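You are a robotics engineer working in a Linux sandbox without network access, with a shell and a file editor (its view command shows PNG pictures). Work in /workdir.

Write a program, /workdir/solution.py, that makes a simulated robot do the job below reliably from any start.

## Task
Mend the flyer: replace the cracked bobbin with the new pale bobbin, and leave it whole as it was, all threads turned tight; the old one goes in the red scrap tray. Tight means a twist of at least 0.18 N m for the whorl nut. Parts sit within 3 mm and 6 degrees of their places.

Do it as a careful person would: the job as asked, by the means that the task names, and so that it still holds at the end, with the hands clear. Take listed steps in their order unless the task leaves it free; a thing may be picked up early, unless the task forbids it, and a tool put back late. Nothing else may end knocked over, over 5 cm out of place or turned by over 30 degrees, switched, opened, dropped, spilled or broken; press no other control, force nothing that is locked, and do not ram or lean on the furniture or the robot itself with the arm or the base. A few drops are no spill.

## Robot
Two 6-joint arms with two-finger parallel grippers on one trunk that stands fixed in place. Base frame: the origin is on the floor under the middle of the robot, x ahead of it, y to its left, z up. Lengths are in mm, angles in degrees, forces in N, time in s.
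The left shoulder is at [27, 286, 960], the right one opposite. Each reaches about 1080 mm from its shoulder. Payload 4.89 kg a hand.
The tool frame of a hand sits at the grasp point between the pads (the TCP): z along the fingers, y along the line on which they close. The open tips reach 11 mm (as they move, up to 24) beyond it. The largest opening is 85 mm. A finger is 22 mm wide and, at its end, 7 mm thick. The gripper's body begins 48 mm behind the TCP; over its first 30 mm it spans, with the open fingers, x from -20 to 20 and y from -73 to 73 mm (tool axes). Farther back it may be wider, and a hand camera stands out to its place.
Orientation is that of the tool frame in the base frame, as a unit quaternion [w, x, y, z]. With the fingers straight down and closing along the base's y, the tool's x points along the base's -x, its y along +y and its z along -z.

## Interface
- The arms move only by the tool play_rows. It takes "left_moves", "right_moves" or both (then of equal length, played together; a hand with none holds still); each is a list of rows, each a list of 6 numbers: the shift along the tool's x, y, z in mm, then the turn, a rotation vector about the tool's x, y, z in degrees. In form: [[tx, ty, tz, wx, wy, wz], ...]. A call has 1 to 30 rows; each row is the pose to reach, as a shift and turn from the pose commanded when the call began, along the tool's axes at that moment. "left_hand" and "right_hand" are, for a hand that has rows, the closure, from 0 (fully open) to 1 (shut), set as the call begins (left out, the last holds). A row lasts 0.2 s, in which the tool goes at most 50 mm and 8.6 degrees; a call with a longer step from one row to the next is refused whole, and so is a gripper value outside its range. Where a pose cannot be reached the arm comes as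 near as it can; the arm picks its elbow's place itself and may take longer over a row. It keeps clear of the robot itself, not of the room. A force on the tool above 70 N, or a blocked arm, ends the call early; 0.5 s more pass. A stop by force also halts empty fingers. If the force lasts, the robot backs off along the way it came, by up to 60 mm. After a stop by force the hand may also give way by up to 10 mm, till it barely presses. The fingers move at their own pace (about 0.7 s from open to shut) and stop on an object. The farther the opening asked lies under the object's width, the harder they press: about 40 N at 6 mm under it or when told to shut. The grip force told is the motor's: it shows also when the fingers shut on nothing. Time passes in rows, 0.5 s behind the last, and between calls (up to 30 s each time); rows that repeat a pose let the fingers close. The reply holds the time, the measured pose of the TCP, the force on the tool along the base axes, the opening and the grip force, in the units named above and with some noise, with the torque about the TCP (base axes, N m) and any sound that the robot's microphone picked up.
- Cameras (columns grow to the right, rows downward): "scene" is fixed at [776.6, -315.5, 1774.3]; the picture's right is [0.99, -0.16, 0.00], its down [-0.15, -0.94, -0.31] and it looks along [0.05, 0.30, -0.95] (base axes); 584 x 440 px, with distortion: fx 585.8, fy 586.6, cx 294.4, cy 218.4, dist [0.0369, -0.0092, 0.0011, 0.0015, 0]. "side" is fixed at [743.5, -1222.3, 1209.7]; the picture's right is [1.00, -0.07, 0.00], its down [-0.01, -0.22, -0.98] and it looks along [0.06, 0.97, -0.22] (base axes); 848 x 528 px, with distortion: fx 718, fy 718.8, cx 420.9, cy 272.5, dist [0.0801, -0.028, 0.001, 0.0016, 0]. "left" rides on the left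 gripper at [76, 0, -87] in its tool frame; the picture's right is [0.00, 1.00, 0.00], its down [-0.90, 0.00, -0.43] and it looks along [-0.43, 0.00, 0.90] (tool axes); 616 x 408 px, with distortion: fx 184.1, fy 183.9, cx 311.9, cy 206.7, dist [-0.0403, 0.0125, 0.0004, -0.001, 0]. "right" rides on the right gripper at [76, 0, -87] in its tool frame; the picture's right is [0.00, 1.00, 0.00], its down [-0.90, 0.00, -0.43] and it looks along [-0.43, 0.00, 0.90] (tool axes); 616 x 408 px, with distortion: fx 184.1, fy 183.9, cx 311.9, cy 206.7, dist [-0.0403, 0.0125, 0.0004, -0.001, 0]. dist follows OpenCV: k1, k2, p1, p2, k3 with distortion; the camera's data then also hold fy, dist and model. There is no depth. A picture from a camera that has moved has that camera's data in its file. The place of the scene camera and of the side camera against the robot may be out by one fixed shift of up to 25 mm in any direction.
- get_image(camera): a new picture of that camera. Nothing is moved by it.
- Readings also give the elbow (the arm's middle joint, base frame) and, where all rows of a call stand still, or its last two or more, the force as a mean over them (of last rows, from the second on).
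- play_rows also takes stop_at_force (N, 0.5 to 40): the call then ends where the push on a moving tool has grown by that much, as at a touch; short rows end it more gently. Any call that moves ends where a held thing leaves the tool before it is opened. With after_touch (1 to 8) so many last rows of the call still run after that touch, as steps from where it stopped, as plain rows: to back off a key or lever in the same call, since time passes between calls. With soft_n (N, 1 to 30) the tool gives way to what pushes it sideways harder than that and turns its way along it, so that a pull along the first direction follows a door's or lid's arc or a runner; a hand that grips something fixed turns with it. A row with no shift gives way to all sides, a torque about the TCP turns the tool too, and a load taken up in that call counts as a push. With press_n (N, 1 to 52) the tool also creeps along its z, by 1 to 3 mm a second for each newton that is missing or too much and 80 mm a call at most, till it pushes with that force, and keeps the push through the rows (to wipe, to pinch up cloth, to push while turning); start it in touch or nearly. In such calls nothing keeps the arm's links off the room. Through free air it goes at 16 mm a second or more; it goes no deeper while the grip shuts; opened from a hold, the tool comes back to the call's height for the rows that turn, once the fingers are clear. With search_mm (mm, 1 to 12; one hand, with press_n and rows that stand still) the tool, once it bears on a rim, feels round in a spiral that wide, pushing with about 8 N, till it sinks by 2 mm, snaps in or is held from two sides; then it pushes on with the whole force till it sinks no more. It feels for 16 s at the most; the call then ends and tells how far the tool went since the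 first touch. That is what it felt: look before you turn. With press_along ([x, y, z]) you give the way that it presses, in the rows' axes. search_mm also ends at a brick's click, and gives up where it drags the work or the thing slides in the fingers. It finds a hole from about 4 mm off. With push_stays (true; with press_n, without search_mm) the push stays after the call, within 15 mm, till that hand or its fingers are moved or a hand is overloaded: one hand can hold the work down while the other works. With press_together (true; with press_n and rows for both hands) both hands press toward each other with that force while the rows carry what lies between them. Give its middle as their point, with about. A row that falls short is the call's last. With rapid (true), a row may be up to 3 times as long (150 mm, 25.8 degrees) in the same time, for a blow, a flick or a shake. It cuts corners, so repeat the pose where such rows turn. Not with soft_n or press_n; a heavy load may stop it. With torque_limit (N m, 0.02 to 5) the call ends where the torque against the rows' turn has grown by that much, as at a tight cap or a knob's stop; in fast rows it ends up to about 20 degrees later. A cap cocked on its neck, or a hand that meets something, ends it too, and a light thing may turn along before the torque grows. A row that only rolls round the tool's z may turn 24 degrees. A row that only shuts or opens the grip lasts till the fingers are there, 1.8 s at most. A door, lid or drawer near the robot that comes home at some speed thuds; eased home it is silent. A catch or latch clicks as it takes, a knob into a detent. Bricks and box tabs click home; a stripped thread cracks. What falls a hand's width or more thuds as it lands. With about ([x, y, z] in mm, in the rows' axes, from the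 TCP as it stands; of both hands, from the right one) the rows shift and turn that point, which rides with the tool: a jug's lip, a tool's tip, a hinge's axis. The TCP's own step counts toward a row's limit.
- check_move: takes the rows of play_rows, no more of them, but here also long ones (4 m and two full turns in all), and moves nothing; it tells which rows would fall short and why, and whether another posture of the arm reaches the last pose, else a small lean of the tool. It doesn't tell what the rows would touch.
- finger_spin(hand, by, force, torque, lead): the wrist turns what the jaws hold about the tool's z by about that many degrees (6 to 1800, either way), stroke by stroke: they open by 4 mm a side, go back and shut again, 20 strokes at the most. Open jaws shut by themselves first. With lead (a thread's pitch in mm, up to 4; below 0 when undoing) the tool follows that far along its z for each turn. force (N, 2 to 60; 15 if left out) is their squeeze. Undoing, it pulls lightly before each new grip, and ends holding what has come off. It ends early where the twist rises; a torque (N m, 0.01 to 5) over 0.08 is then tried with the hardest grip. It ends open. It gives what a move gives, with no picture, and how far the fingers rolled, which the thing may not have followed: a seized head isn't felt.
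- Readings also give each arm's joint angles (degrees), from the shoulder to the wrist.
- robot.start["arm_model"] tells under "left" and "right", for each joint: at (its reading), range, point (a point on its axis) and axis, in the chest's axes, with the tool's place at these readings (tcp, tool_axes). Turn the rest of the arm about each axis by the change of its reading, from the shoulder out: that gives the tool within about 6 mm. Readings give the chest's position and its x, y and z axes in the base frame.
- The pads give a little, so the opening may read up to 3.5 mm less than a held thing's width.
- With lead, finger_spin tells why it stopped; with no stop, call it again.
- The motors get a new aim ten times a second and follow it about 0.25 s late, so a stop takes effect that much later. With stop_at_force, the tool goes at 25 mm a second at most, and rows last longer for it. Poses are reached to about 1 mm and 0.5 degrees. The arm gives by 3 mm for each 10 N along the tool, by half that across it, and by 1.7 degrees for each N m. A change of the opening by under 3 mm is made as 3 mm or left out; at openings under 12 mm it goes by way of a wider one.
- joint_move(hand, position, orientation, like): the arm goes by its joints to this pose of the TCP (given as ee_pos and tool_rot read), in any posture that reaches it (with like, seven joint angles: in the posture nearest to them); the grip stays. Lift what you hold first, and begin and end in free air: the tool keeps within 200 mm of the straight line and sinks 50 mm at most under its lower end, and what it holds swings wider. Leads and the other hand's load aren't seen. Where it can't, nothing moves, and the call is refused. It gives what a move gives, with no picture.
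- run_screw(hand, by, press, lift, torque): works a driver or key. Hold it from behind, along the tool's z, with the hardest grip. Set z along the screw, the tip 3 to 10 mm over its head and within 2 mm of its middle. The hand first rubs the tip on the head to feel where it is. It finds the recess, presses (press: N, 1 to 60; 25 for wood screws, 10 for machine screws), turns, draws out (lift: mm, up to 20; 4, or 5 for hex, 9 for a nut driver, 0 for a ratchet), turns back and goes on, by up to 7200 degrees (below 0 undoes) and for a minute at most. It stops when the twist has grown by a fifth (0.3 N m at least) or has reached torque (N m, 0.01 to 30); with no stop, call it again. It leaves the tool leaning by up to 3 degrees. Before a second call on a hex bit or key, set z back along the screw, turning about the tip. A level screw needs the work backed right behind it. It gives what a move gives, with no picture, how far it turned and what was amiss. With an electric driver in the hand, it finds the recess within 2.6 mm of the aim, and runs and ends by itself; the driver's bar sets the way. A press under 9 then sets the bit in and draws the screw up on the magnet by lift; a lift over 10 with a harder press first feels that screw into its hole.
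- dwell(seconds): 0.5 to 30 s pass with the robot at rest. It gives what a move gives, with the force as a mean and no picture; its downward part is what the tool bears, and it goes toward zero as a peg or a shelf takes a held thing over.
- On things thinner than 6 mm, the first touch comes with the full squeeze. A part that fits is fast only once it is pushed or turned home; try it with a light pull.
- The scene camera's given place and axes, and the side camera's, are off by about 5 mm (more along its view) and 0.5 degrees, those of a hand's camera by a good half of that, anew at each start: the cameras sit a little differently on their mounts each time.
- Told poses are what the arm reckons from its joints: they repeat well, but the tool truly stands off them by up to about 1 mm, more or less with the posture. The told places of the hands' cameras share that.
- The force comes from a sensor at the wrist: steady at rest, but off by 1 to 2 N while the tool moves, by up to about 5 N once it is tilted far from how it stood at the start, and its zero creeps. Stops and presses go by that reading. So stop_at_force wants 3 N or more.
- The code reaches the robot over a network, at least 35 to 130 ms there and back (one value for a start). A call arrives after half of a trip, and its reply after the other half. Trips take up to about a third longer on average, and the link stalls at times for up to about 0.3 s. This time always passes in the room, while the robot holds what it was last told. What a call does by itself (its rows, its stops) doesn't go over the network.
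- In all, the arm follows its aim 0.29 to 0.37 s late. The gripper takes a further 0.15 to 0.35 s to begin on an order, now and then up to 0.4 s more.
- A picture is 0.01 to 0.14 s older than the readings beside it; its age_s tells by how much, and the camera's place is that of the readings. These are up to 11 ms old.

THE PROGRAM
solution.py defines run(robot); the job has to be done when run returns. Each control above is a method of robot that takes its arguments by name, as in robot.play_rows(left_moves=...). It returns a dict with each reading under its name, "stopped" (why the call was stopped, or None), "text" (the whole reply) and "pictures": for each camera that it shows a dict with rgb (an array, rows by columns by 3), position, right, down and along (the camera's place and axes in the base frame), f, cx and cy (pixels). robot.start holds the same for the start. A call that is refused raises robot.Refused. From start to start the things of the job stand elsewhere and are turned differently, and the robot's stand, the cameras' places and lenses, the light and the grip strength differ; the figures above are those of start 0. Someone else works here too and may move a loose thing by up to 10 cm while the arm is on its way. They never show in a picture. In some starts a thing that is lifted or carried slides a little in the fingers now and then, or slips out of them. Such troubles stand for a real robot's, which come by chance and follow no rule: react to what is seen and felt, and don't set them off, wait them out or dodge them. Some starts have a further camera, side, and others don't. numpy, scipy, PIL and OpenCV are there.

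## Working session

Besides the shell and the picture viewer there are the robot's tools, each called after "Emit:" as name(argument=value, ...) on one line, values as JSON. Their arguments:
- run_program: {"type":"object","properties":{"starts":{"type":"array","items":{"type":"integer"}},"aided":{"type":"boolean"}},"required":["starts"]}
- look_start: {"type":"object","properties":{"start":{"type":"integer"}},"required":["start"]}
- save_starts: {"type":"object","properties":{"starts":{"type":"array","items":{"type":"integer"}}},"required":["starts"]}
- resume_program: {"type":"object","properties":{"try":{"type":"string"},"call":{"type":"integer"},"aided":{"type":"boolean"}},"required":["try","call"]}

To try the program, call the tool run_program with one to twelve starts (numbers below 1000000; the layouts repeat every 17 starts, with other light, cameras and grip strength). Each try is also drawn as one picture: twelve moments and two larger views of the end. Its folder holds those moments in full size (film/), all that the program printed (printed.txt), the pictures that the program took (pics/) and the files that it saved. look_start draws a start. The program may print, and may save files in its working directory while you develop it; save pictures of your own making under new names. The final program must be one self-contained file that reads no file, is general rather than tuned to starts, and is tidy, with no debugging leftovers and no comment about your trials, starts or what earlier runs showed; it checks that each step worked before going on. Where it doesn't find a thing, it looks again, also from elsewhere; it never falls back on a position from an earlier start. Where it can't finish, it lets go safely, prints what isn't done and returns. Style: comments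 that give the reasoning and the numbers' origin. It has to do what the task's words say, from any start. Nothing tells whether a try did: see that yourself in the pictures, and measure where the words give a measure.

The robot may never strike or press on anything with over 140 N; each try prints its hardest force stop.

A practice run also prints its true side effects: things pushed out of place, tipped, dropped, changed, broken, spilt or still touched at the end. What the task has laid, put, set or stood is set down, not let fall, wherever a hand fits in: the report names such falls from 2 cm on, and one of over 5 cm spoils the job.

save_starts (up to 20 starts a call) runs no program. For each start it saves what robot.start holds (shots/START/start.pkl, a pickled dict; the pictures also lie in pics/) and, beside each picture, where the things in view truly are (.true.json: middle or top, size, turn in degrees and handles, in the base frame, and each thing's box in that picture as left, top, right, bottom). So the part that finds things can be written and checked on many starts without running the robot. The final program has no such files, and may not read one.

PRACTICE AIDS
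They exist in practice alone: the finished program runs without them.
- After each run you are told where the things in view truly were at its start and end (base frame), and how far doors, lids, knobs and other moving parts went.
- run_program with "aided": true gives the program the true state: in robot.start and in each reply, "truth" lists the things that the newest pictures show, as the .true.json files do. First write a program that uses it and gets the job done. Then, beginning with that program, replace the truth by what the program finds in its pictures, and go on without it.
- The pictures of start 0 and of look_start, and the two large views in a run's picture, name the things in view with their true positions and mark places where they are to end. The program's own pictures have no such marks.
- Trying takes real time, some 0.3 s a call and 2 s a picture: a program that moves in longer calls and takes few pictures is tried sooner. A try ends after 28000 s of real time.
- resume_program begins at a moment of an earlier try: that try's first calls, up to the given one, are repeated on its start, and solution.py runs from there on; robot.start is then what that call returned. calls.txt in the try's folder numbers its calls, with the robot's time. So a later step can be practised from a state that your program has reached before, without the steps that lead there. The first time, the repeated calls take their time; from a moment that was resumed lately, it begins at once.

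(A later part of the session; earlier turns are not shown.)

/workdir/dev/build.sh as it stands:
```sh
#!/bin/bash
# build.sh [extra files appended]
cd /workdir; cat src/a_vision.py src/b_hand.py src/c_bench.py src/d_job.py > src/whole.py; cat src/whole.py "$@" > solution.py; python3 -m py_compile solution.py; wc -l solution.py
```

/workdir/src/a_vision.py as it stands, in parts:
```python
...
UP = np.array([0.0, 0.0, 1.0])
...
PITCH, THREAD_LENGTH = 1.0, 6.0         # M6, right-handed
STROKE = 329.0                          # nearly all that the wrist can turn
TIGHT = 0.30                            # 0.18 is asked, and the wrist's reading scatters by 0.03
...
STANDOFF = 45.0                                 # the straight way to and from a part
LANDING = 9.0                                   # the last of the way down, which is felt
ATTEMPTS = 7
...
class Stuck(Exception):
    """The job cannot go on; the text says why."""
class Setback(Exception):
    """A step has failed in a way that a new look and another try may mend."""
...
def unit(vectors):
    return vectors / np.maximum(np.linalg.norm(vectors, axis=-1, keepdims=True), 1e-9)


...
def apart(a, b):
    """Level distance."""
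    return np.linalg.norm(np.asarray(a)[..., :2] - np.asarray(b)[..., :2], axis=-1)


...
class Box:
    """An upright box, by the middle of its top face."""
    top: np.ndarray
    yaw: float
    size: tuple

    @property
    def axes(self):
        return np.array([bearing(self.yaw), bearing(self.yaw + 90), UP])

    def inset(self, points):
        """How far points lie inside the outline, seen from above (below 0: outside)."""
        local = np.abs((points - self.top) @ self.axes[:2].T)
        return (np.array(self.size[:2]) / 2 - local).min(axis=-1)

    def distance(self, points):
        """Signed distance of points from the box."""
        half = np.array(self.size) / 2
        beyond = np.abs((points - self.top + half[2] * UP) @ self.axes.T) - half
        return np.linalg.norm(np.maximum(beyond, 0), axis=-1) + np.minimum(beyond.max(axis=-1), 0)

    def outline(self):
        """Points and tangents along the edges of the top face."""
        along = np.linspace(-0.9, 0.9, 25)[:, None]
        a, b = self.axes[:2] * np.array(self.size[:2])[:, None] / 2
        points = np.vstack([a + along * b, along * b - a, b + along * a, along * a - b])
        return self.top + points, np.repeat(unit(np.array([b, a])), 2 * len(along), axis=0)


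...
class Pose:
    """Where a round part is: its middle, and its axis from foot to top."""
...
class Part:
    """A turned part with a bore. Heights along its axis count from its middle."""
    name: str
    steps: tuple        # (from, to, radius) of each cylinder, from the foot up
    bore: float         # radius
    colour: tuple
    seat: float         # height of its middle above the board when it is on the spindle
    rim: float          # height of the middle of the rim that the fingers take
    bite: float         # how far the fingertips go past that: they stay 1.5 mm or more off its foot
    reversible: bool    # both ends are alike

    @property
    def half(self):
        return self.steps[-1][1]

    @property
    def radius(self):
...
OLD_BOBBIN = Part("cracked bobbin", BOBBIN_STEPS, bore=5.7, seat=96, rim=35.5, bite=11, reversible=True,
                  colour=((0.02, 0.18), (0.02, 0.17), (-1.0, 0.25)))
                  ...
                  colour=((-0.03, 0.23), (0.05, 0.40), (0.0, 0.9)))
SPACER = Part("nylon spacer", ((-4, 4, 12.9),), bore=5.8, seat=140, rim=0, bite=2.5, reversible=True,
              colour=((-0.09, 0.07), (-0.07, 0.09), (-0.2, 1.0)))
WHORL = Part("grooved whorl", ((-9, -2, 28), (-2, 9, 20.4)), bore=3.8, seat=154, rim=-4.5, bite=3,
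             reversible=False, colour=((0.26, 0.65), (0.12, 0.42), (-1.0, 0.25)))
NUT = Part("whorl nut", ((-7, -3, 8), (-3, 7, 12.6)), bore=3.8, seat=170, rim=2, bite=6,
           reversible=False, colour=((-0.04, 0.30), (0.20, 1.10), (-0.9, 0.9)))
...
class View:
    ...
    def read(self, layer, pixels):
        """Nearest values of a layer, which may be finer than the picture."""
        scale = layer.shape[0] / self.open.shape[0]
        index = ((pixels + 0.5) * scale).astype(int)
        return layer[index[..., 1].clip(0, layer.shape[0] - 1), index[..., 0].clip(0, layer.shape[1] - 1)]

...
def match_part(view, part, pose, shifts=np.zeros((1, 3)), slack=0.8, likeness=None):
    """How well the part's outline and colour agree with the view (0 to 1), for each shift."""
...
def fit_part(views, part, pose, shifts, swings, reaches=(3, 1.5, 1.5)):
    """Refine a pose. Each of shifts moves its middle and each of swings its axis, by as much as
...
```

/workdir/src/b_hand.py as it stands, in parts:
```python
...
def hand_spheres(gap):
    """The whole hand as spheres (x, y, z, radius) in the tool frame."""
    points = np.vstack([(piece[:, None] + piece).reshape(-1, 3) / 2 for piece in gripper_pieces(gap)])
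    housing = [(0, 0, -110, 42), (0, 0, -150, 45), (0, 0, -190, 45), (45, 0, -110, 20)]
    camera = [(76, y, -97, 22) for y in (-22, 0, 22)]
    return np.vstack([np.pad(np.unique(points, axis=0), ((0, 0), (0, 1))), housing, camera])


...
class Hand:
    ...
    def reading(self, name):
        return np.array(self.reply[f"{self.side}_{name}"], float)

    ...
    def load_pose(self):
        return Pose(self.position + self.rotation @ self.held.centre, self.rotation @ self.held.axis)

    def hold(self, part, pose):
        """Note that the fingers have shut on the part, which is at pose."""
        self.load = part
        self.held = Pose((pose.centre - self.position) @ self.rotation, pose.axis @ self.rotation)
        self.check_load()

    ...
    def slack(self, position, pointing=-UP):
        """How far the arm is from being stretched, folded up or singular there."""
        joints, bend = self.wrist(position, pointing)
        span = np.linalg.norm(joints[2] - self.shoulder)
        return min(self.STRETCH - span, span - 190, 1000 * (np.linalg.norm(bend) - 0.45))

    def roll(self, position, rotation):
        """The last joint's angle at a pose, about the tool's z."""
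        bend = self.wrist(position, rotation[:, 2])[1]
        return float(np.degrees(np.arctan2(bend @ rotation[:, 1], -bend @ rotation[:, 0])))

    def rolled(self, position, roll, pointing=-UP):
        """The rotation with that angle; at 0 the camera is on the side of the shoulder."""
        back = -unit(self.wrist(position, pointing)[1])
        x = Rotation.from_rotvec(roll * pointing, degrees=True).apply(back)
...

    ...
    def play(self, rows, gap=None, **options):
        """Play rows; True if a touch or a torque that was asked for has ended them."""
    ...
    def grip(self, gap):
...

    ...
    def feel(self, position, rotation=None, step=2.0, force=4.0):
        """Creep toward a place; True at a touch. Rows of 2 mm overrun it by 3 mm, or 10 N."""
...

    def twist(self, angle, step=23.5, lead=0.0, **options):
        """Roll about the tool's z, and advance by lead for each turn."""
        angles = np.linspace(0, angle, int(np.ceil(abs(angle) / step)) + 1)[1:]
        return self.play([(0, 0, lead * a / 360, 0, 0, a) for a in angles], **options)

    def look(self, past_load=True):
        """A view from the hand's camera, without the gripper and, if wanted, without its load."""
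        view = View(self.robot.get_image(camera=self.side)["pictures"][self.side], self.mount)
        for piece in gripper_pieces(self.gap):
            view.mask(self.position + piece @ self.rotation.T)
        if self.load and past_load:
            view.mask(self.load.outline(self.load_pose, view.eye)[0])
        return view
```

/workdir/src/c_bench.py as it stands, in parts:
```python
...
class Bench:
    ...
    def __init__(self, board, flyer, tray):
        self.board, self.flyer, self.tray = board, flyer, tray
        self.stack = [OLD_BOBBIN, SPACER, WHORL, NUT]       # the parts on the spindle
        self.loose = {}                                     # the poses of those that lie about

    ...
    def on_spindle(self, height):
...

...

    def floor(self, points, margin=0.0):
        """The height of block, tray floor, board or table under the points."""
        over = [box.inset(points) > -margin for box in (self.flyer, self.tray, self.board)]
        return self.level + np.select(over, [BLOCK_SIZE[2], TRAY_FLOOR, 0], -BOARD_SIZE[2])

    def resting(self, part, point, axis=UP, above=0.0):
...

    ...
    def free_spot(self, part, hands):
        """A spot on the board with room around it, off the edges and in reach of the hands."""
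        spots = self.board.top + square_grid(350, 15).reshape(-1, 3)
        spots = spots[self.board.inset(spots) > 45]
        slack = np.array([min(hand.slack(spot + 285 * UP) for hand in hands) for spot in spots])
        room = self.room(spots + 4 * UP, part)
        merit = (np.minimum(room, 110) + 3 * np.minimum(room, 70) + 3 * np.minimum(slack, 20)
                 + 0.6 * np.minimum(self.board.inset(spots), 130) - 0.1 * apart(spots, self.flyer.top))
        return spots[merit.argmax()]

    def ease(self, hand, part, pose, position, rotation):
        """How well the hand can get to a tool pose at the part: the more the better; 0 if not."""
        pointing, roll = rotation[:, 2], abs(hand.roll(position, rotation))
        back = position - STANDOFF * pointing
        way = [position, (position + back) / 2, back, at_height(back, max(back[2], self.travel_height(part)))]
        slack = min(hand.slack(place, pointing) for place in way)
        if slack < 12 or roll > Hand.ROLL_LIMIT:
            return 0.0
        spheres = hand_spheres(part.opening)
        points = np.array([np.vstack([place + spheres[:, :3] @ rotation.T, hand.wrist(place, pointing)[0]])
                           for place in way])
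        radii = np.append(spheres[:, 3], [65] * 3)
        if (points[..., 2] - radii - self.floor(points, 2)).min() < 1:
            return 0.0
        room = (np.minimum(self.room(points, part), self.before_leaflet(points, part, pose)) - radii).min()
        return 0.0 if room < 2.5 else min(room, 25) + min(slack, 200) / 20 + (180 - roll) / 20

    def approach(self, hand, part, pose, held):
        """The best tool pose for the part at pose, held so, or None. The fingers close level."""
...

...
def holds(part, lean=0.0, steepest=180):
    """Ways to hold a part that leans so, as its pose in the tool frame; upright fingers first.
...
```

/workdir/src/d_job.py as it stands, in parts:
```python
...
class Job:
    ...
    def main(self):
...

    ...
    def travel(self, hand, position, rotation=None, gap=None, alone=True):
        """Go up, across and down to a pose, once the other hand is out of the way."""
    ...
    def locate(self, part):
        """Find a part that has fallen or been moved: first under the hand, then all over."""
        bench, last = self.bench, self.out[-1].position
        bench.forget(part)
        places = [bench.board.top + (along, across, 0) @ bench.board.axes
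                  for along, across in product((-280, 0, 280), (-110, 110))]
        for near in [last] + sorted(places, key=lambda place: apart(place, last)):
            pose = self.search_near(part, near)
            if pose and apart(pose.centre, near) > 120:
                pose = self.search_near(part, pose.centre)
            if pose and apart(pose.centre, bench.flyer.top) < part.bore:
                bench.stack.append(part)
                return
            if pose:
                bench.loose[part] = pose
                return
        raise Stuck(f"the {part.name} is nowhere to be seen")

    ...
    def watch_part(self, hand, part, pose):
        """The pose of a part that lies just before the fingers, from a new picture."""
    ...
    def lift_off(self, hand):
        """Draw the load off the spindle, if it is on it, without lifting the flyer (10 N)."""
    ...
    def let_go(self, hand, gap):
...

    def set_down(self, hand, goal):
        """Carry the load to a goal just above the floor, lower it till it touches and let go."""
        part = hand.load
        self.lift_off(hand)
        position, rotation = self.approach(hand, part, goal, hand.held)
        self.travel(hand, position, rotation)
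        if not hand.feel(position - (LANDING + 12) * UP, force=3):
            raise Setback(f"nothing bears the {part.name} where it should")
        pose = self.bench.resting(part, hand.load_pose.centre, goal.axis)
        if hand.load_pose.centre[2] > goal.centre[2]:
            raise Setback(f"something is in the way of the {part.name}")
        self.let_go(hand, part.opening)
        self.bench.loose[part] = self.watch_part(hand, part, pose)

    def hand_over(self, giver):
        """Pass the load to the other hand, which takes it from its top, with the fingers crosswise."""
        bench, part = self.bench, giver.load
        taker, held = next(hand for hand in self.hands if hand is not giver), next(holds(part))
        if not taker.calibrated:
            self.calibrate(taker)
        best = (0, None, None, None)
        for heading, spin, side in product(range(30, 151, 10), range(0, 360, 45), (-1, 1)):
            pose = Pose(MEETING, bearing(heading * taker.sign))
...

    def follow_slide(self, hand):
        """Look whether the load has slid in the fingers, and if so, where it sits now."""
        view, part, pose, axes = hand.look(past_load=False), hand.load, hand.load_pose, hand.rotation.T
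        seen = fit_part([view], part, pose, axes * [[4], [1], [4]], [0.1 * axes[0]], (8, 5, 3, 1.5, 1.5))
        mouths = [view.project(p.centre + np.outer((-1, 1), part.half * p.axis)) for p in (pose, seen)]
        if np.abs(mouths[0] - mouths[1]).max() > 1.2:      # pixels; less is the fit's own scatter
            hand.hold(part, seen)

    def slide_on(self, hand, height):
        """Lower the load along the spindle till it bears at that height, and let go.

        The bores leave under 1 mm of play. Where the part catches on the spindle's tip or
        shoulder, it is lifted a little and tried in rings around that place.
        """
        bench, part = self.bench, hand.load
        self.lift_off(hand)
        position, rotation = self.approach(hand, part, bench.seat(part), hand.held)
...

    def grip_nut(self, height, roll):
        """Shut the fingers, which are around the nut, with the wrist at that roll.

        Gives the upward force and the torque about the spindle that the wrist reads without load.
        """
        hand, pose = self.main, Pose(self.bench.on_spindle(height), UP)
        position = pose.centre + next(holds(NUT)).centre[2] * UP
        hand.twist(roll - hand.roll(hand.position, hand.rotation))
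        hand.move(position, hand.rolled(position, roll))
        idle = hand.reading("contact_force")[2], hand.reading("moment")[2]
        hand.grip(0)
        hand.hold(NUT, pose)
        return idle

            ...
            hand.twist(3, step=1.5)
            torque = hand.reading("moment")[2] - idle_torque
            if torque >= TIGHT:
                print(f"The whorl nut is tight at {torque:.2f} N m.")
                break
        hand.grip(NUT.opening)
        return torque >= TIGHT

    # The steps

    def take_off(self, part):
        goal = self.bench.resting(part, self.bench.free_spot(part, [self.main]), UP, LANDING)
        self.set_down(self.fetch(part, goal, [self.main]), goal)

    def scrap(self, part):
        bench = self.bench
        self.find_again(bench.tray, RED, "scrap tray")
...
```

```bash
cd /workdir && grep -B9 -A3 'has missed' runs/009_start20/out.txt | cut -c1-230; echo; grep -B14 -A6 '^STOP' runs/009_start21/out.txt | cut -c1-230;  grep -B6 'has missed' runs/009_start21/out.txt | cut -c1-230; echo; grep ' \. \(2[4-9]\|3[0-3]\|6[0-8]\|20[6-9]\|21[0-9]\|22[0-2]\|24[5-9]\|25[0-7]\) ' runs/009_start17/out.txt | cut -c1-200
```

```text
   . 198 t311.4 r move<travel<slide_on n4 p[679.8, 101.9, 986.1] F[-0.8, -0.9, -0.3] M-0.01 gap26.5/34.7 j0.6 
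   . 199 t313.1 r move<travel<slide_on n5 p[778.6, -58.5, 985.4] F[-0.5, 0.3, -0.4] M0.01 gap26.5/35.2 j1.7 
[200-200 t313.1] track[Box([779.5 -58.6 776.5],124.9)] -> True 
   . 201 t314.1 r move<slide_on<put_on n1 p[778.4, -59.6, 956.5] F[-0.9, 0.3, -0.8] M0.01 gap26.5/34.8 j2.2 
[201-202 t314.1] follow_slide[right] -> None truth [779.0, -60.0, 937.0] 0 held Pose([-14.5  -0.2  33.6],[ 0.28  0.   -0.96]) at [792.6 -56.  922.9]
[203-203 t314.1] track[Box([779.1 -58.5 776.5],124.9)] -> True 
   . 204 t315.4 r move<settle<slide_on n2 p[775.2, -59.6, 956.5] F[-2.0, -0.2, 0.7] M0.0 gap26.5/34.6 j2.0 
   . 205 t316.2 r move<settle<slide_on n1 p[775.5, -59.7, 956.4] F[-2.0, -0.4, -0.6] M-0.01 gap26.5/34.9 j1.3 
   . 206 t317.1 r move<feel<slide_on n1 p[774.2, -58.6, 955.3] F[-1.4, -0.6, 0.5] M-0.02 gap26.5/34.8 j2.1 
Setback: the whorl nut has missed the spindle.
[206-206 t317.1] free_spot[whorl nut,[right,left]] -> [679.59 101.23 748.5 ] truth [769.0, -60.0, 936.0] 16
   . 207 t318.6 r move<feel<lift_off n4 p[773.3, -58.7, 973.6] F[-3.0, -0.3, -0.1] M-0.01 gap26.5/35.0 j2.1 
   . 208 t319.5 r move<travel<set_down n1 p[774.2, -59.6, 985.5] F[-2.3, 0.0, -0.7] M0.0 gap26.5/34.5 j2.0 

   . 160 t275.3 r move<settle<slide_on n1 p[463.8, -481.1, 956.5] F[-0.4, 0.3, -0.2] M0.02 gap25.6/30.5 j1.9 
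   . 161 t278.2 r move<feel<slide_on n11 p[463.1, -481.3, 913.9] F[0.4, 0.9, -0.3] M0.01 gap25.6/30.4 j2.3 
   . 162 t280.0 r move<feel<slide_on n6 p[463.1, -481.5, 909.5] F[0.2, 0.9, 1.0] M0.0 gap25.6/30.9 j2.3 stopped in row 6 (right hand): the force on the tool changed
   . 163 t281.4 r grip<let_go<slide_on n1 p[463.1, -481.5, 909.6] F[0.4, 0.8, -0.2] M0.0 gap42.4/0.0 j2.3 
   . 164 t282.9 r move<let_go<slide_on n4 p[462.9, -481.5, 954.7] F[-0.8, 0.4, -0.9] M-0.02 gap42.4/0.0 j2.3 
[152-164 t282.9] slide_on[right,140] -> None 
[164-164 t282.9] plan[grooved whorl,[Pose([ 463.6 -481.3  902.3],[0. 0. 1.])],[right],30] -> [right,Pose([-0.8  0.  12.3],[-0.17  0.   -0.98]),Pose([ 463.6 -481.3  902.3],[0. 0. 1.])] truth [349.0, -338.0, 757.0] 0
   . 165 t284.1 r move<travel<pick n1 p[463.7, -481.8, 985.4] F[0.3, 1.5, -0.7] M0.02 gap42.4/0.1 j2.3 
   . 166 t286.8 r move<travel<pick n10 p[351.4, -328.2, 985.2] F[1.5, -0.2, 0.3] M-0.01 gap72.4/0.0 j104.9 
   . 167 t288.3 r move<travel<pick n4 p[351.4, -327.0, 813.0] F[0.1, 1.3, 0.3] M0.03 gap72.4/0.0 j105.0 
[167-168 t288.3] watch_part[right,grooved whorl,Pose([ 349.6 -338.3  757.3],[0. 0. 1.])] -> Pose([ 349.9 -338.5  757.3],[0. 0. 1.]) truth [349.0, -338.0, 757.0] 0
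   . 169 t289.8 r move<pick<fetch n1 p[353.5, -328.1, 814.6] F[-0.3, 0.9, -0.4] M0.03 gap72.4/0.0 j104.7 
   . 170 t293.0 r move<feel<pick n12 p[350.6, -336.2, 768.3] F[0.5, 0.6, -0.7] M0.02 gap72.4/0.1 j103.2 
   . 171 t294.9 r grip<pick<fetch n1 p[350.7, -335.2, 770.3] F[0.2, 1.7, 0.1] M0.02 gap54.7/31.0 j103.5 stopped in row 1 (right hand): the force on the tool passed  stops so far: 1, the hardest at 70 N
STOP stopped in row 1 (right hand): the force on the tool passed its limit at 70 N (the readings are from after the stop); the commanded pose is now the measured one
Setback: the right arm was stopped: stopped in row 1 (right hand): the force on the tool passed its limit at 70 N (the readings are from after the stop); the commanded pose is now the measured one.
   . 172 t296.3 r grip<let_go<free_hands n1 p[350.9, -335.2, 770.3] F[0.0, 0.9, 0.3] M0.03 gap62.9/0.0 j103.5  stops so far: 1, the hardest at 70 N
   . 173 t297.6 r move<let_go<free_hands n3 p[352.3, -327.8, 814.3] F[0.4, 1.5, -0.4] M0.0 gap62.9/0.0 j105.0  stops so far: 1, the hardest at 70 N
   . 174 t299.2 r move<travel<look_around n4 p[353.0, -327.7, 985.2] F[-0.2, 0.2, -0.1] M0.01 gap62.9/0.1 j104.9  stops so far: 1, the hardest at 70 N
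   . 175 t304.0 r move<travel<look_around n20 p[352.6, -328.0, 985.5] F[0.5, 1.2, -0.7] M0.02 gap85.1/0.0 j-66.1  stops so far: 1, the hardest at 70 N
   . 176 t306.3 r move<travel<look_around n8 p[351.9, -328.1, 985.5] F[-0.7, 0.1, 0.0] M0.02 gap85.1/0.0 j-135.0  stops so far: 1, the hardest at 70 N
   . 239 t395.5 r move<slide_on<put_on n1 p[462.9, -480.4, 957.1] F[-0.2, 1.4, -0.1] M0.02 gap26.4/30.4 j2.4  stops so far: 1, the hardest at 70 N
[239-240 t395.5] follow_slide[right] -> None truth [463.0, -480.0, 937.0] 0 held Pose([-11.8  -0.3  30. ],[ 0.44  0.   -0.9 ]) at [ 472.8 -486.5  927. ]
[241-241 t395.5] track[Box([ 463.2 -480.8  776.3],49.7)] -> True 
   . 242 t397.4 r move<settle<slide_on n4 p[465.6, -482.0, 957.7] F[-2.3, -0.2, 0.8] M-0.08 gap26.4/30.3 j1.4  stops so far: 1, the hardest at 70 N
   . 243 t398.3 r move<settle<slide_on n1 p[465.7, -481.9, 956.3] F[-2.6, -0.2, 0.8] M-0.09 gap26.4/30.7 j1.4  stops so far: 1, the hardest at 70 N
   . 244 t399.7 r move<feel<slide_on n3 p[465.6, -481.8, 951.1] F[-2.3, 0.4, 1.7] M-0.03 gap26.4/30.5 j1.8  stops so far: 1, the hardest at 70 N
Setback: the whorl nut has missed the spindle.
--
   . 289 t482.9 r move<slide_on<put_on n1 p[463.7, -480.3, 956.4] F[-0.3, 1.5, -0.7] M0.04 gap25.3/31.0 j2.0  stops so far: 1, the hardest at 70 N
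[289-290 t482.9] follow_slide[right] -> None truth [464.0, -480.0, 937.0] 0 held Pose([-15.   -0.6  34.4],[ 0.34  0.   -0.94]) at [ 476.4 -488.1  922. ]
[291-291 t482.9] track[Box([ 463.  -481.1  776.3],49.7)] -> True 
   . 292 t484.6 r move<settle<slide_on n3 p[461.3, -479.4, 957.1] F[-1.5, 0.5, -0.2] M0.0 gap25.3/30.5 j1.5  stops so far: 1, the hardest at 70 N
   . 293 t485.6 r move<settle<slide_on n1 p[461.0, -479.5, 956.7] F[-1.7, 0.8, -0.2] M0.03 gap25.3/30.6 j1.6  stops so far: 1, the hardest at 70 N
   . 294 t486.5 r move<feel<slide_on n1 p[461.0, -479.4, 955.5] F[-1.4, 0.8, 0.2] M0.02 gap25.3/30.3 j2.0  stops so far: 1, the hardest at 70 N
Setback: the whorl nut has missed the spindle.

   . 24 t47.0 r twist<grip_nut<unscrew n7 p[767.5, -44.3, 937.2] F[0.6, -0.6, -0.1] M0.01 gap42.1/0.1 j165.1 
   . 25 t47.9 r move<grip_nut<unscrew n1 p[768.8, -44.6, 937.2] F[-0.4, -0.5, 0.0] M0.0 gap42.1/0.1 j164.4 
   . 26 t49.5 r grip<grip_nut<unscrew n1 p[768.4, -44.1, 937.5] F[-2.4, 2.1, 0.5] M-0.03 gap25.9/29.9 j164.4 
   . 27 t53.0 r twist<unscrew<pick n14 p[768.3, -44.1, 938.3] F[-0.5, 2.8, 0.1] M-0.03 gap25.9/29.2 j-164.6 
   . 28 t54.2 r thread_holds<unscrew<pick n2 p[768.4, -44.2, 938.3] F[0.0, 2.9, -1.8] M-0.02 gap25.9/29.6 j-164.6 
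   . 29 t55.3 r thread_holds<unscrew<pick n2 p[768.6, -44.5, 938.5] F[0.6, 2.4, -3.4] M-0.01 gap25.9/29.2 j-164.7 
   . 30 t57.1 r grip<unscrew<pick n1 p[768.5, -44.4, 938.4] F[0.8, -0.7, 0.3] M0.0 gap41.3/0.0 j-164.6 
   . 31 t60.8 r twist<grip_nut<unscrew n15 p[768.3, -45.0, 941.1] F[1.2, -1.7, -0.6] M-0.01 gap41.3/0.1 j164.3 
   . 32 t61.8 r move<grip_nut<unscrew n1 p[768.9, -44.6, 938.2] F[0.1, -0.6, 0.0] M0.0 gap41.3/0.1 j164.2 
   . 33 t63.3 r grip<grip_nut<unscrew n1 p[768.6, -44.2, 938.1] F[-1.8, 1.6, 0.3] M-0.01 gap25.7/29.5 j164.5 
   . 60 t119.1 r thread_holds<unscrew<pick n2 p[768.2, -44.5, 943.5] F[0.5, -1.2, -2.5] M0.01 gap26.5/29.3 j-164.5 
   . 61 t120.4 r grip<unscrew<pick n1 p[767.7, -44.7, 945.0] F[0.3, -1.1, -1.2] M0.01 gap41.6/0.1 j-164.5 
   . 62 t124.2 r twist<grip_nut<unscrew n15 p[767.9, -44.7, 945.1] F[-0.2, -0.4, -0.3] M0.01 gap41.6/0.0 j164.5 
   . 63 t125.1 r move<grip_nut<unscrew n1 p[768.6, -44.5, 943.0] F[-0.1, -1.0, 0.3] M0.01 gap41.6/0.1 j164.5 
   . 64 t127.1 r grip<grip_nut<unscrew n1 p[768.4, -44.2, 943.2] F[-0.7, -0.5, 0.7] M0.0 gap26.5/29.9 j164.5 
   . 65 t130.8 r twist<unscrew<pick n14 p[768.3, -44.9, 943.5] F[0.8, -0.3, -0.1] M0.01 gap26.5/30.2 j-164.8 
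   . 66 t132.0 r thread_holds<unscrew<pick n2 p[768.5, -44.7, 944.9] F[0.5, -0.1, -0.6] M-0.01 gap26.5/29.9 j-164.7 
   . 67 t133.1 r thread_holds<unscrew<pick n2 p[768.7, -44.8, 946.0] F[0.4, 0.4, -1.1] M-0.01 gap26.5/29.5 j-164.7 
   . 68 t134.3 r thread_holds<unscrew<pick n2 p[768.6, -44.8, 947.6] F[0.5, -0.4, -0.6] M0.0 gap26.5/29.8 j-164.7 
   . 206 t338.1 r move<settle<slide_on n1 p[768.3, -45.3, 957.2] F[0.9, -0.9, -1.0] M0.0 gap26.5/29.7 j3.2 
   . 207 t339.1 r move<settle<slide_on n1 p[767.6, -44.4, 957.0] F[0.5, -0.4, -0.6] M0.0 gap26.5/29.1 j3.1 
   . 208 t340.4 r move<feel<slide_on n3 p[768.4, -45.0, 949.0] F[0.5, -0.3, -0.3] M0.0 gap26.5/29.5 j3.1 
   . 209 t342.2 r move<feel<slide_on n6 p[768.5, -44.4, 943.6] F[0.5, 0.6, 1.0] M0.03 gap26.5/29.8 j3.7 stopped in row 6 (right hand): the force on the tool changed
   . 210 t343.5 r grip<let_go<slide_on n1 p[767.7, -44.9, 943.7] F[0.3, -0.1, -0.5] M0.03 gap41.6/0.0 j3.8 
   . 211 t345.1 r move<let_go<slide_on n4 p[767.7, -44.9, 988.6] F[0.7, -0.4, -0.7] M0.0 gap41.6/0.0 j3.8 
   . 212 t346.7 r move<screw_on<put_on n4 p[768.0, -44.6, 943.9] F[-0.2, 0.1, -0.9] M0.02 gap41.3/0.0 j3.8 
   . 213 t349.0 r twist<grip_nut<screw_on n8 p[768.0, -44.5, 943.9] F[0.0, -0.8, -0.4] M0.01 gap41.6/0.0 j-164.8 
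   . 214 t349.9 r move<grip_nut<screw_on n1 p[768.2, -45.6, 943.9] F[-0.4, -0.4, -0.1] M0.01 gap41.6/0.0 j-164.2 
   . 215 t351.5 r grip<grip_nut<screw_on n1 p[768.1, -44.7, 943.9] F[0.8, 2.0, 0.0] M0.01 gap25.1/29.8 j-164.2 
   . 216 t358.2 r twist<screw_on<put_on n28 p[768.1, -45.0, 943.0] F[-0.3, 3.0, 4.5] M0.05 gap25.1/29.4 j164.7 
   . 217 t359.4 r thread_holds<screw_on<put_on n2 p[768.1, -45.0, 943.0] F[0.0, 3.2, 1.0] M0.03 gap25.1/30.0 j164.7 
   . 218 t360.5 r thread_holds<screw_on<put_on n2 p[768.1, -45.1, 943.0] F[0.3, 3.3, 0.3] M0.02 gap25.1/30.2 j164.7 
   . 219 t361.7 r thread_holds<screw_on<put_on n2 p[768.1, -45.1, 943.0] F[0.3, 3.1, -1.8] M0.02 gap25.1/29.9 j164.7 
   . 220 t363.0 r grip<screw_on<put_on n1 p[768.6, -45.9, 945.0] F[0.0, 0.0, -0.5] M0.0 gap41.6/0.0 j164.7 
   . 221 t366.7 r twist<grip_nut<screw_on n15 p[768.7, -45.7, 945.2] F[1.0, -0.6, -1.2] M0.0 gap41.6/0.2 j-164.7 
   . 222 t367.6 r move<grip_nut<screw_on n1 p[768.2, -44.9, 943.3] F[1.1, -0.5, -0.2] M-0.02 gap41.6/0.1 j-164.4 
   . 245 t433.1 r grip<grip_nut<screw_on n1 p[768.1, -45.2, 940.6] F[0.6, 2.1, -1.0] M0.03 gap26.5/29.6 j-164.5 
   . 246 t439.4 r twist<screw_on<put_on n28 p[768.2, -45.2, 939.8] F[1.8, -0.6, 2.4] M0.02 gap26.5/29.5 j164.6 
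   . 247 t440.8 r grip<screw_on<put_on n1 p[767.9, -45.4, 939.0] F[0.9, 0.2, -0.6] M0.0 gap41.6/0.1 j164.6 
   . 248 t444.5 r twist<grip_nut<screw_on n15 p[768.2, -45.7, 939.6] F[0.9, 0.5, -0.5] M0.01 gap41.6/0.1 j-164.9 
   . 249 t445.4 r move<grip_nut<screw_on n1 p[768.3, -45.7, 938.7] F[0.5, -0.6, -0.2] M0.0 gap41.6/0.0 j-164.4 
   . 250 t447.6 r grip<grip_nut<screw_on n1 p[768.2, -45.4, 938.9] F[0.4, -0.2, 0.1] M0.01 gap26.5/29.3 j-164.4 
   . 251 t451.8 r twist<screw_on<put_on n28 p[768.3, -45.2, 938.3] F[0.4, -0.2, 0.5] M-0.14 gap25.7/30.0 j29.2 stopped in row 19 (right hand): the torque grew by the amoun
   . 252 t453.1 r grip<screw_on<put_on n1 p[768.3, -45.2, 938.3] F[0.7, 0.0, 0.3] M0.01 gap41.6/0.1 j28.7 
   . 253 t454.3 r twist<grip_nut<tighten n2 p[768.2, -45.2, 938.3] F[0.1, -0.2, -0.5] M0.01 gap41.6/0.2 j0.1 
   . 254 t455.2 r move<grip_nut<tighten n1 p[768.3, -45.1, 939.2] F[0.7, 0.1, -0.9] M0.01 gap41.6/0.1 j0.2 
   . 255 t456.6 r grip<grip_nut<tighten n1 p[768.3, -45.2, 939.3] F[0.9, -1.0, -0.2] M0.02 gap25.9/30.0 j0.2 
   . 256 t457.8 r twist<tighten<screw_on n2 p[768.3, -45.2, 939.3] F[0.4, -0.9, -0.4] M0.32 gap26.5/30.4 j2.3 
   . 257 t459.1 r grip<tighten<screw_on n1 p[768.3, -45.2, 939.4] F[0.0, 0.2, -0.4] M0.02 gap41.3/0.0 j3.3 
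```

```bash
cd /workdir && python3 - <<'EOF'
def sub(p,a,b):
    s=open(p).read(); assert s.count(a)==1,(a,s.count(a)); open(p,'w').write(s.replace(a,b))
def between(p,a,z,b):
    s=open(p).read(); i=s.index(a); j=s.index(z,i+1); open(p,'w').write(s[:i]+b+s[j:])
open('dev/ed.py','w').write('''A,B,C,D=['/workdir/src/'+n for n in('a_vision.py','b_hand.py','c_bench.py','d_job.py')]
def sub(p,a,b):
    s=open(p).read(); assert s.count(a)==1,(a,s.count(a)); open(p,'w').write(s.replace(a,b))
def between(p,a,z,b):
    s=open(p).read(); assert s.count(a)==1,(a,s.count(a)); i=s.index(a); j=s.index(z,i+1); open(p,'w').write(s[:i]+b+s[j:])
''')
A,B,C,D=['/workdir/src/'+n for n in('a_vision.py','b_hand.py','c_bench.py','d_job.py')]
sub(A,"rim=0, bite=2.5","rim=0.5, bite=2")
sub(A,"rim=-4.5, bite=3,","rim=-4, bite=2,")
sub(A,"they stay 1.5 mm or more off its foot","they stay 2.5 mm or more off its foot")
sub(A,"LANDING = 9.0                                   # the last of the way down, which is felt","LANDING = 10.0                                  # leaning fingers may touch down that much before their load")
between(B,"    def twist(","    def look(",'''    def twist(self, angle, step=23.6, lead=0.0, **options):
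        """Roll about the tool's z, and advance by lead for each turn; True if a torque has ended it."""
        rows = int(np.ceil(abs(angle) / step))
        each = np.array([0, 0, lead / 360, 0, 0, 1]) * angle / max(rows, 1)
        return any(self.play(np.outer(range(1, min(30, rows - done) + 1), each), **options)
                   for done in range(0, rows, 30))

''')
sub(C,"self.stack = [OLD_BOBBIN, SPACER, WHORL, NUT]       # the parts on the spindle\n        self.loose = {}                                     # the poses of those that lie about",
"self.stack = {part: part.seat for part in (OLD_BOBBIN, SPACER, WHORL, NUT)}     # with their heights\n        self.loose = {}                                                                 # with their poses")
between(C,"    @property\n    def poses","    def floor(",'''    @property
    def poses(self):
        return {part: Pose(self.on_spindle(height), UP) for part, height in self.stack.items()} | self.loose

    def forget(self, part):
        self.stack.pop(part, None)
        self.loose.pop(part, None)

    def remember(self, part, pose):
        if apart(pose.centre, self.flyer.top) < part.bore:
            self.stack[part] = max(part.seat, pose.centre[2] - self.level)
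        else:
            self.loose[part] = pose

''')
sub(C,"min(hand.slack(spot + 285 * UP) for hand in hands) for spot in spots])","min(hand.slack(spot + height * UP) for hand in hands for height in (20, 285))\n                          for spot in spots])")
sub(C,"self.floor(points, 2)).min() < 1:","self.floor(points, 2)).min() < 2.2:")
sub(C,"spheres = hand_spheres(part.opening)","spheres = np.vstack([hand_spheres(part.opening), hand_spheres(2 * part.radius - 3)])")
between(D,"            if pose and apart(pose.centre, bench.flyer.top) < part.bore:","        raise Stuck(f\"the {part.name} is nowhere",'''            if pose:
                bench.remember(part, pose)
                return
''')
between(D,"    def set_down(","    def hand_over(",'''    def set_down(self, hand, goal):
        """Carry the load over a goal just above the floor, lower it till it touches and let go."""
        part = hand.load
        self.lift_off(hand)
        position, rotation = self.approach(hand, part, goal, hand.held)
        self.travel(hand, position + 25 * UP, rotation)
        if hand.feel(position - 4 * UP, rotation, step=4):
            raise Setback(f"something is in the way of the {part.name}")
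        if not hand.feel(position - 40 * UP, force=3):
            raise Setback(f"nothing bears the {part.name}")
        pose = self.bench.resting(part, hand.load_pose.centre, goal.axis)
        self.let_go(hand, part.opening)
        self.bench.loose[part] = self.watch_part(hand, part, pose)

''')
between(D,"    def follow_slide(","    def slide_on(",'''    def follow_slide(self, hand):
        """Look whether the load has slid in the fingers, and if so, where it sits now."""
        view, part, pose = hand.look(past_load=False), hand.load, hand.load_pose
        forward, _, pointing = hand.rotation.T
        shifts = np.outer(np.arange(-8, 8.1, 0.5), forward)
        guesses = []
        for swing in range(-12, 13, 2) if part.half > part.radius else [0]:     # only a long part shows it
            axis = unit(pose.axis + np.radians(swing) * forward)
            centre = pose.centre + part.rim * (pose.axis - axis)
            match = match_part(view, part, Pose(centre, axis), shifts)
            guesses.append((match.max(), Pose(centre + shifts[match.argmax()], axis)))
        match, seen = max(guesses, key=lambda entry: entry[0])
        if match > match_part(view, part, pose)[0] + 0.08:
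            hand.hold(part, fit_part([view], part, seen, [forward, pointing], [0.02 * forward], (2, 1.5)))

''')
sub(D,"bench.stack.append(part)\n                self.let_go","bench.stack[part] = height\n                self.let_go")
between(D,"    def grip_nut(","    # The steps",'''    def grip_nut(self, roll):
        """Shut the fingers, which are above or around the nut, with the wrist at that roll.

        Gives the upward force and the torque about the spindle that the wrist reads without load.
        """
        hand, pose = self.main, self.bench.poses[NUT]
        position = pose.centre + next(holds(NUT)).centre[2] * UP
        hand.twist(roll - hand.roll(hand.position, hand.rotation))
        if hand.feel(position, hand.rolled(position, roll), step=4, force=5):
            raise Setback("the fingers met something on their way to the whorl nut")
        idle = hand.reading("contact_force")[2], hand.reading("moment")[2]
        hand.grip(0)
        hand.hold(NUT, pose)
        return idle

    def thread_holds(self, idle_force):
        """Pull on the nut by 2 mm (some 3 N) at a time: the flyer weighs only 10 N."""
        hand, height = self.main, self.main.position[2]
        while hand.position[2] < height + 2.5:
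            hand.play([(0, 0, -2, 0, 0, 0)] * 2)
            if hand.reading("contact_force")[2] < idle_force - 2.2:
                return True
        return False

    def unscrew(self):
        """Turn the nut off, stroke by stroke, and end holding it."""
        hand, stack = self.main, self.bench.stack
        for _ in range(12):
            idle_force, _ = self.grip_nut(STROKE / 2)
            hand.twist(-STROKE, lead=PITCH)
            if not self.thread_holds(idle_force):
                return
            hand.grip(NUT.opening)
            stack[NUT] = min(stack[NUT] + PITCH * STROKE / 360, NUT.seat + THREAD_LENGTH)
        raise Stuck("the whorl nut does not come off")

    def screw_on(self):
        """Run the nut, which rests on the thread, down to the whorl and make it tight."""
        hand, stack, taken = self.main, self.bench.stack, False
        for _ in range(12):
            idle_force, _ = self.grip_nut(-STROKE / 2)
            # A light push lets the thread take. The last turns are slow, as a stop comes 0.3 s late.
            feed = {"lead": PITCH} if taken else {"press_n": 3}
            bears = hand.twist(STROKE, 12 if stack[NUT] > NUT.seat + 1.5 else 6, torque_limit=0.12, **feed)
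            taken = taken or self.thread_holds(idle_force)
            hand.grip(NUT.opening)
            if taken:
                stack[NUT] = max(stack[NUT] - PITCH * STROKE / 360, NUT.seat)
            if bears and self.tighten():
                return
        raise Setback("the whorl nut does not get tight")

    def tighten(self):
        """Turn on a little at a time; True once the nut holds the full torque."""
        hand = self.main
        _, idle_torque = self.grip_nut(0)
        torque = 0.0
        for _ in range(40):
            hand.twist(1.5)
            torque = hand.reading("moment")[2] - idle_torque
            if torque >= TIGHT:
                print(f"The whorl nut is tight at {torque:.2f} N m.")
                break
        hand.grip(NUT.opening)
        return torque >= TIGHT

''')
EOF
cat > dev/sum.sh <<'EOF'
#!/bin/bash
for d in /workdir/runs/$1*; do echo "== ${d##*/}: $(grep -v '^   \.\|^\[\|^STOP' $d/out.txt | cut -c1-${2:-170} | sed 's/The flyer is mended.*/OK/; s/The whorl nut is tight at//' | tr '\n' '|') taps $(grep -c 'move<slide_on<put_on' $d/out.txt)"; done
EOF
chmod +x dev/sum.sh; dev/build.sh dev/harness.py; python3 dev/t_plan.py | head -5
```

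```text
1404 solution.pyTraceback (most recent call last):
  File "/workdir/dev/t_plan.py", line 16, in <module>
    out+=[sh(b.plan(part,[b.seat(part)],[m],30))]; b.forget(part); b.stack.append(part)
                                                                   ^^^^^^^^^^^^^^
AttributeError: 'dict' object has no attribute 'append'
```

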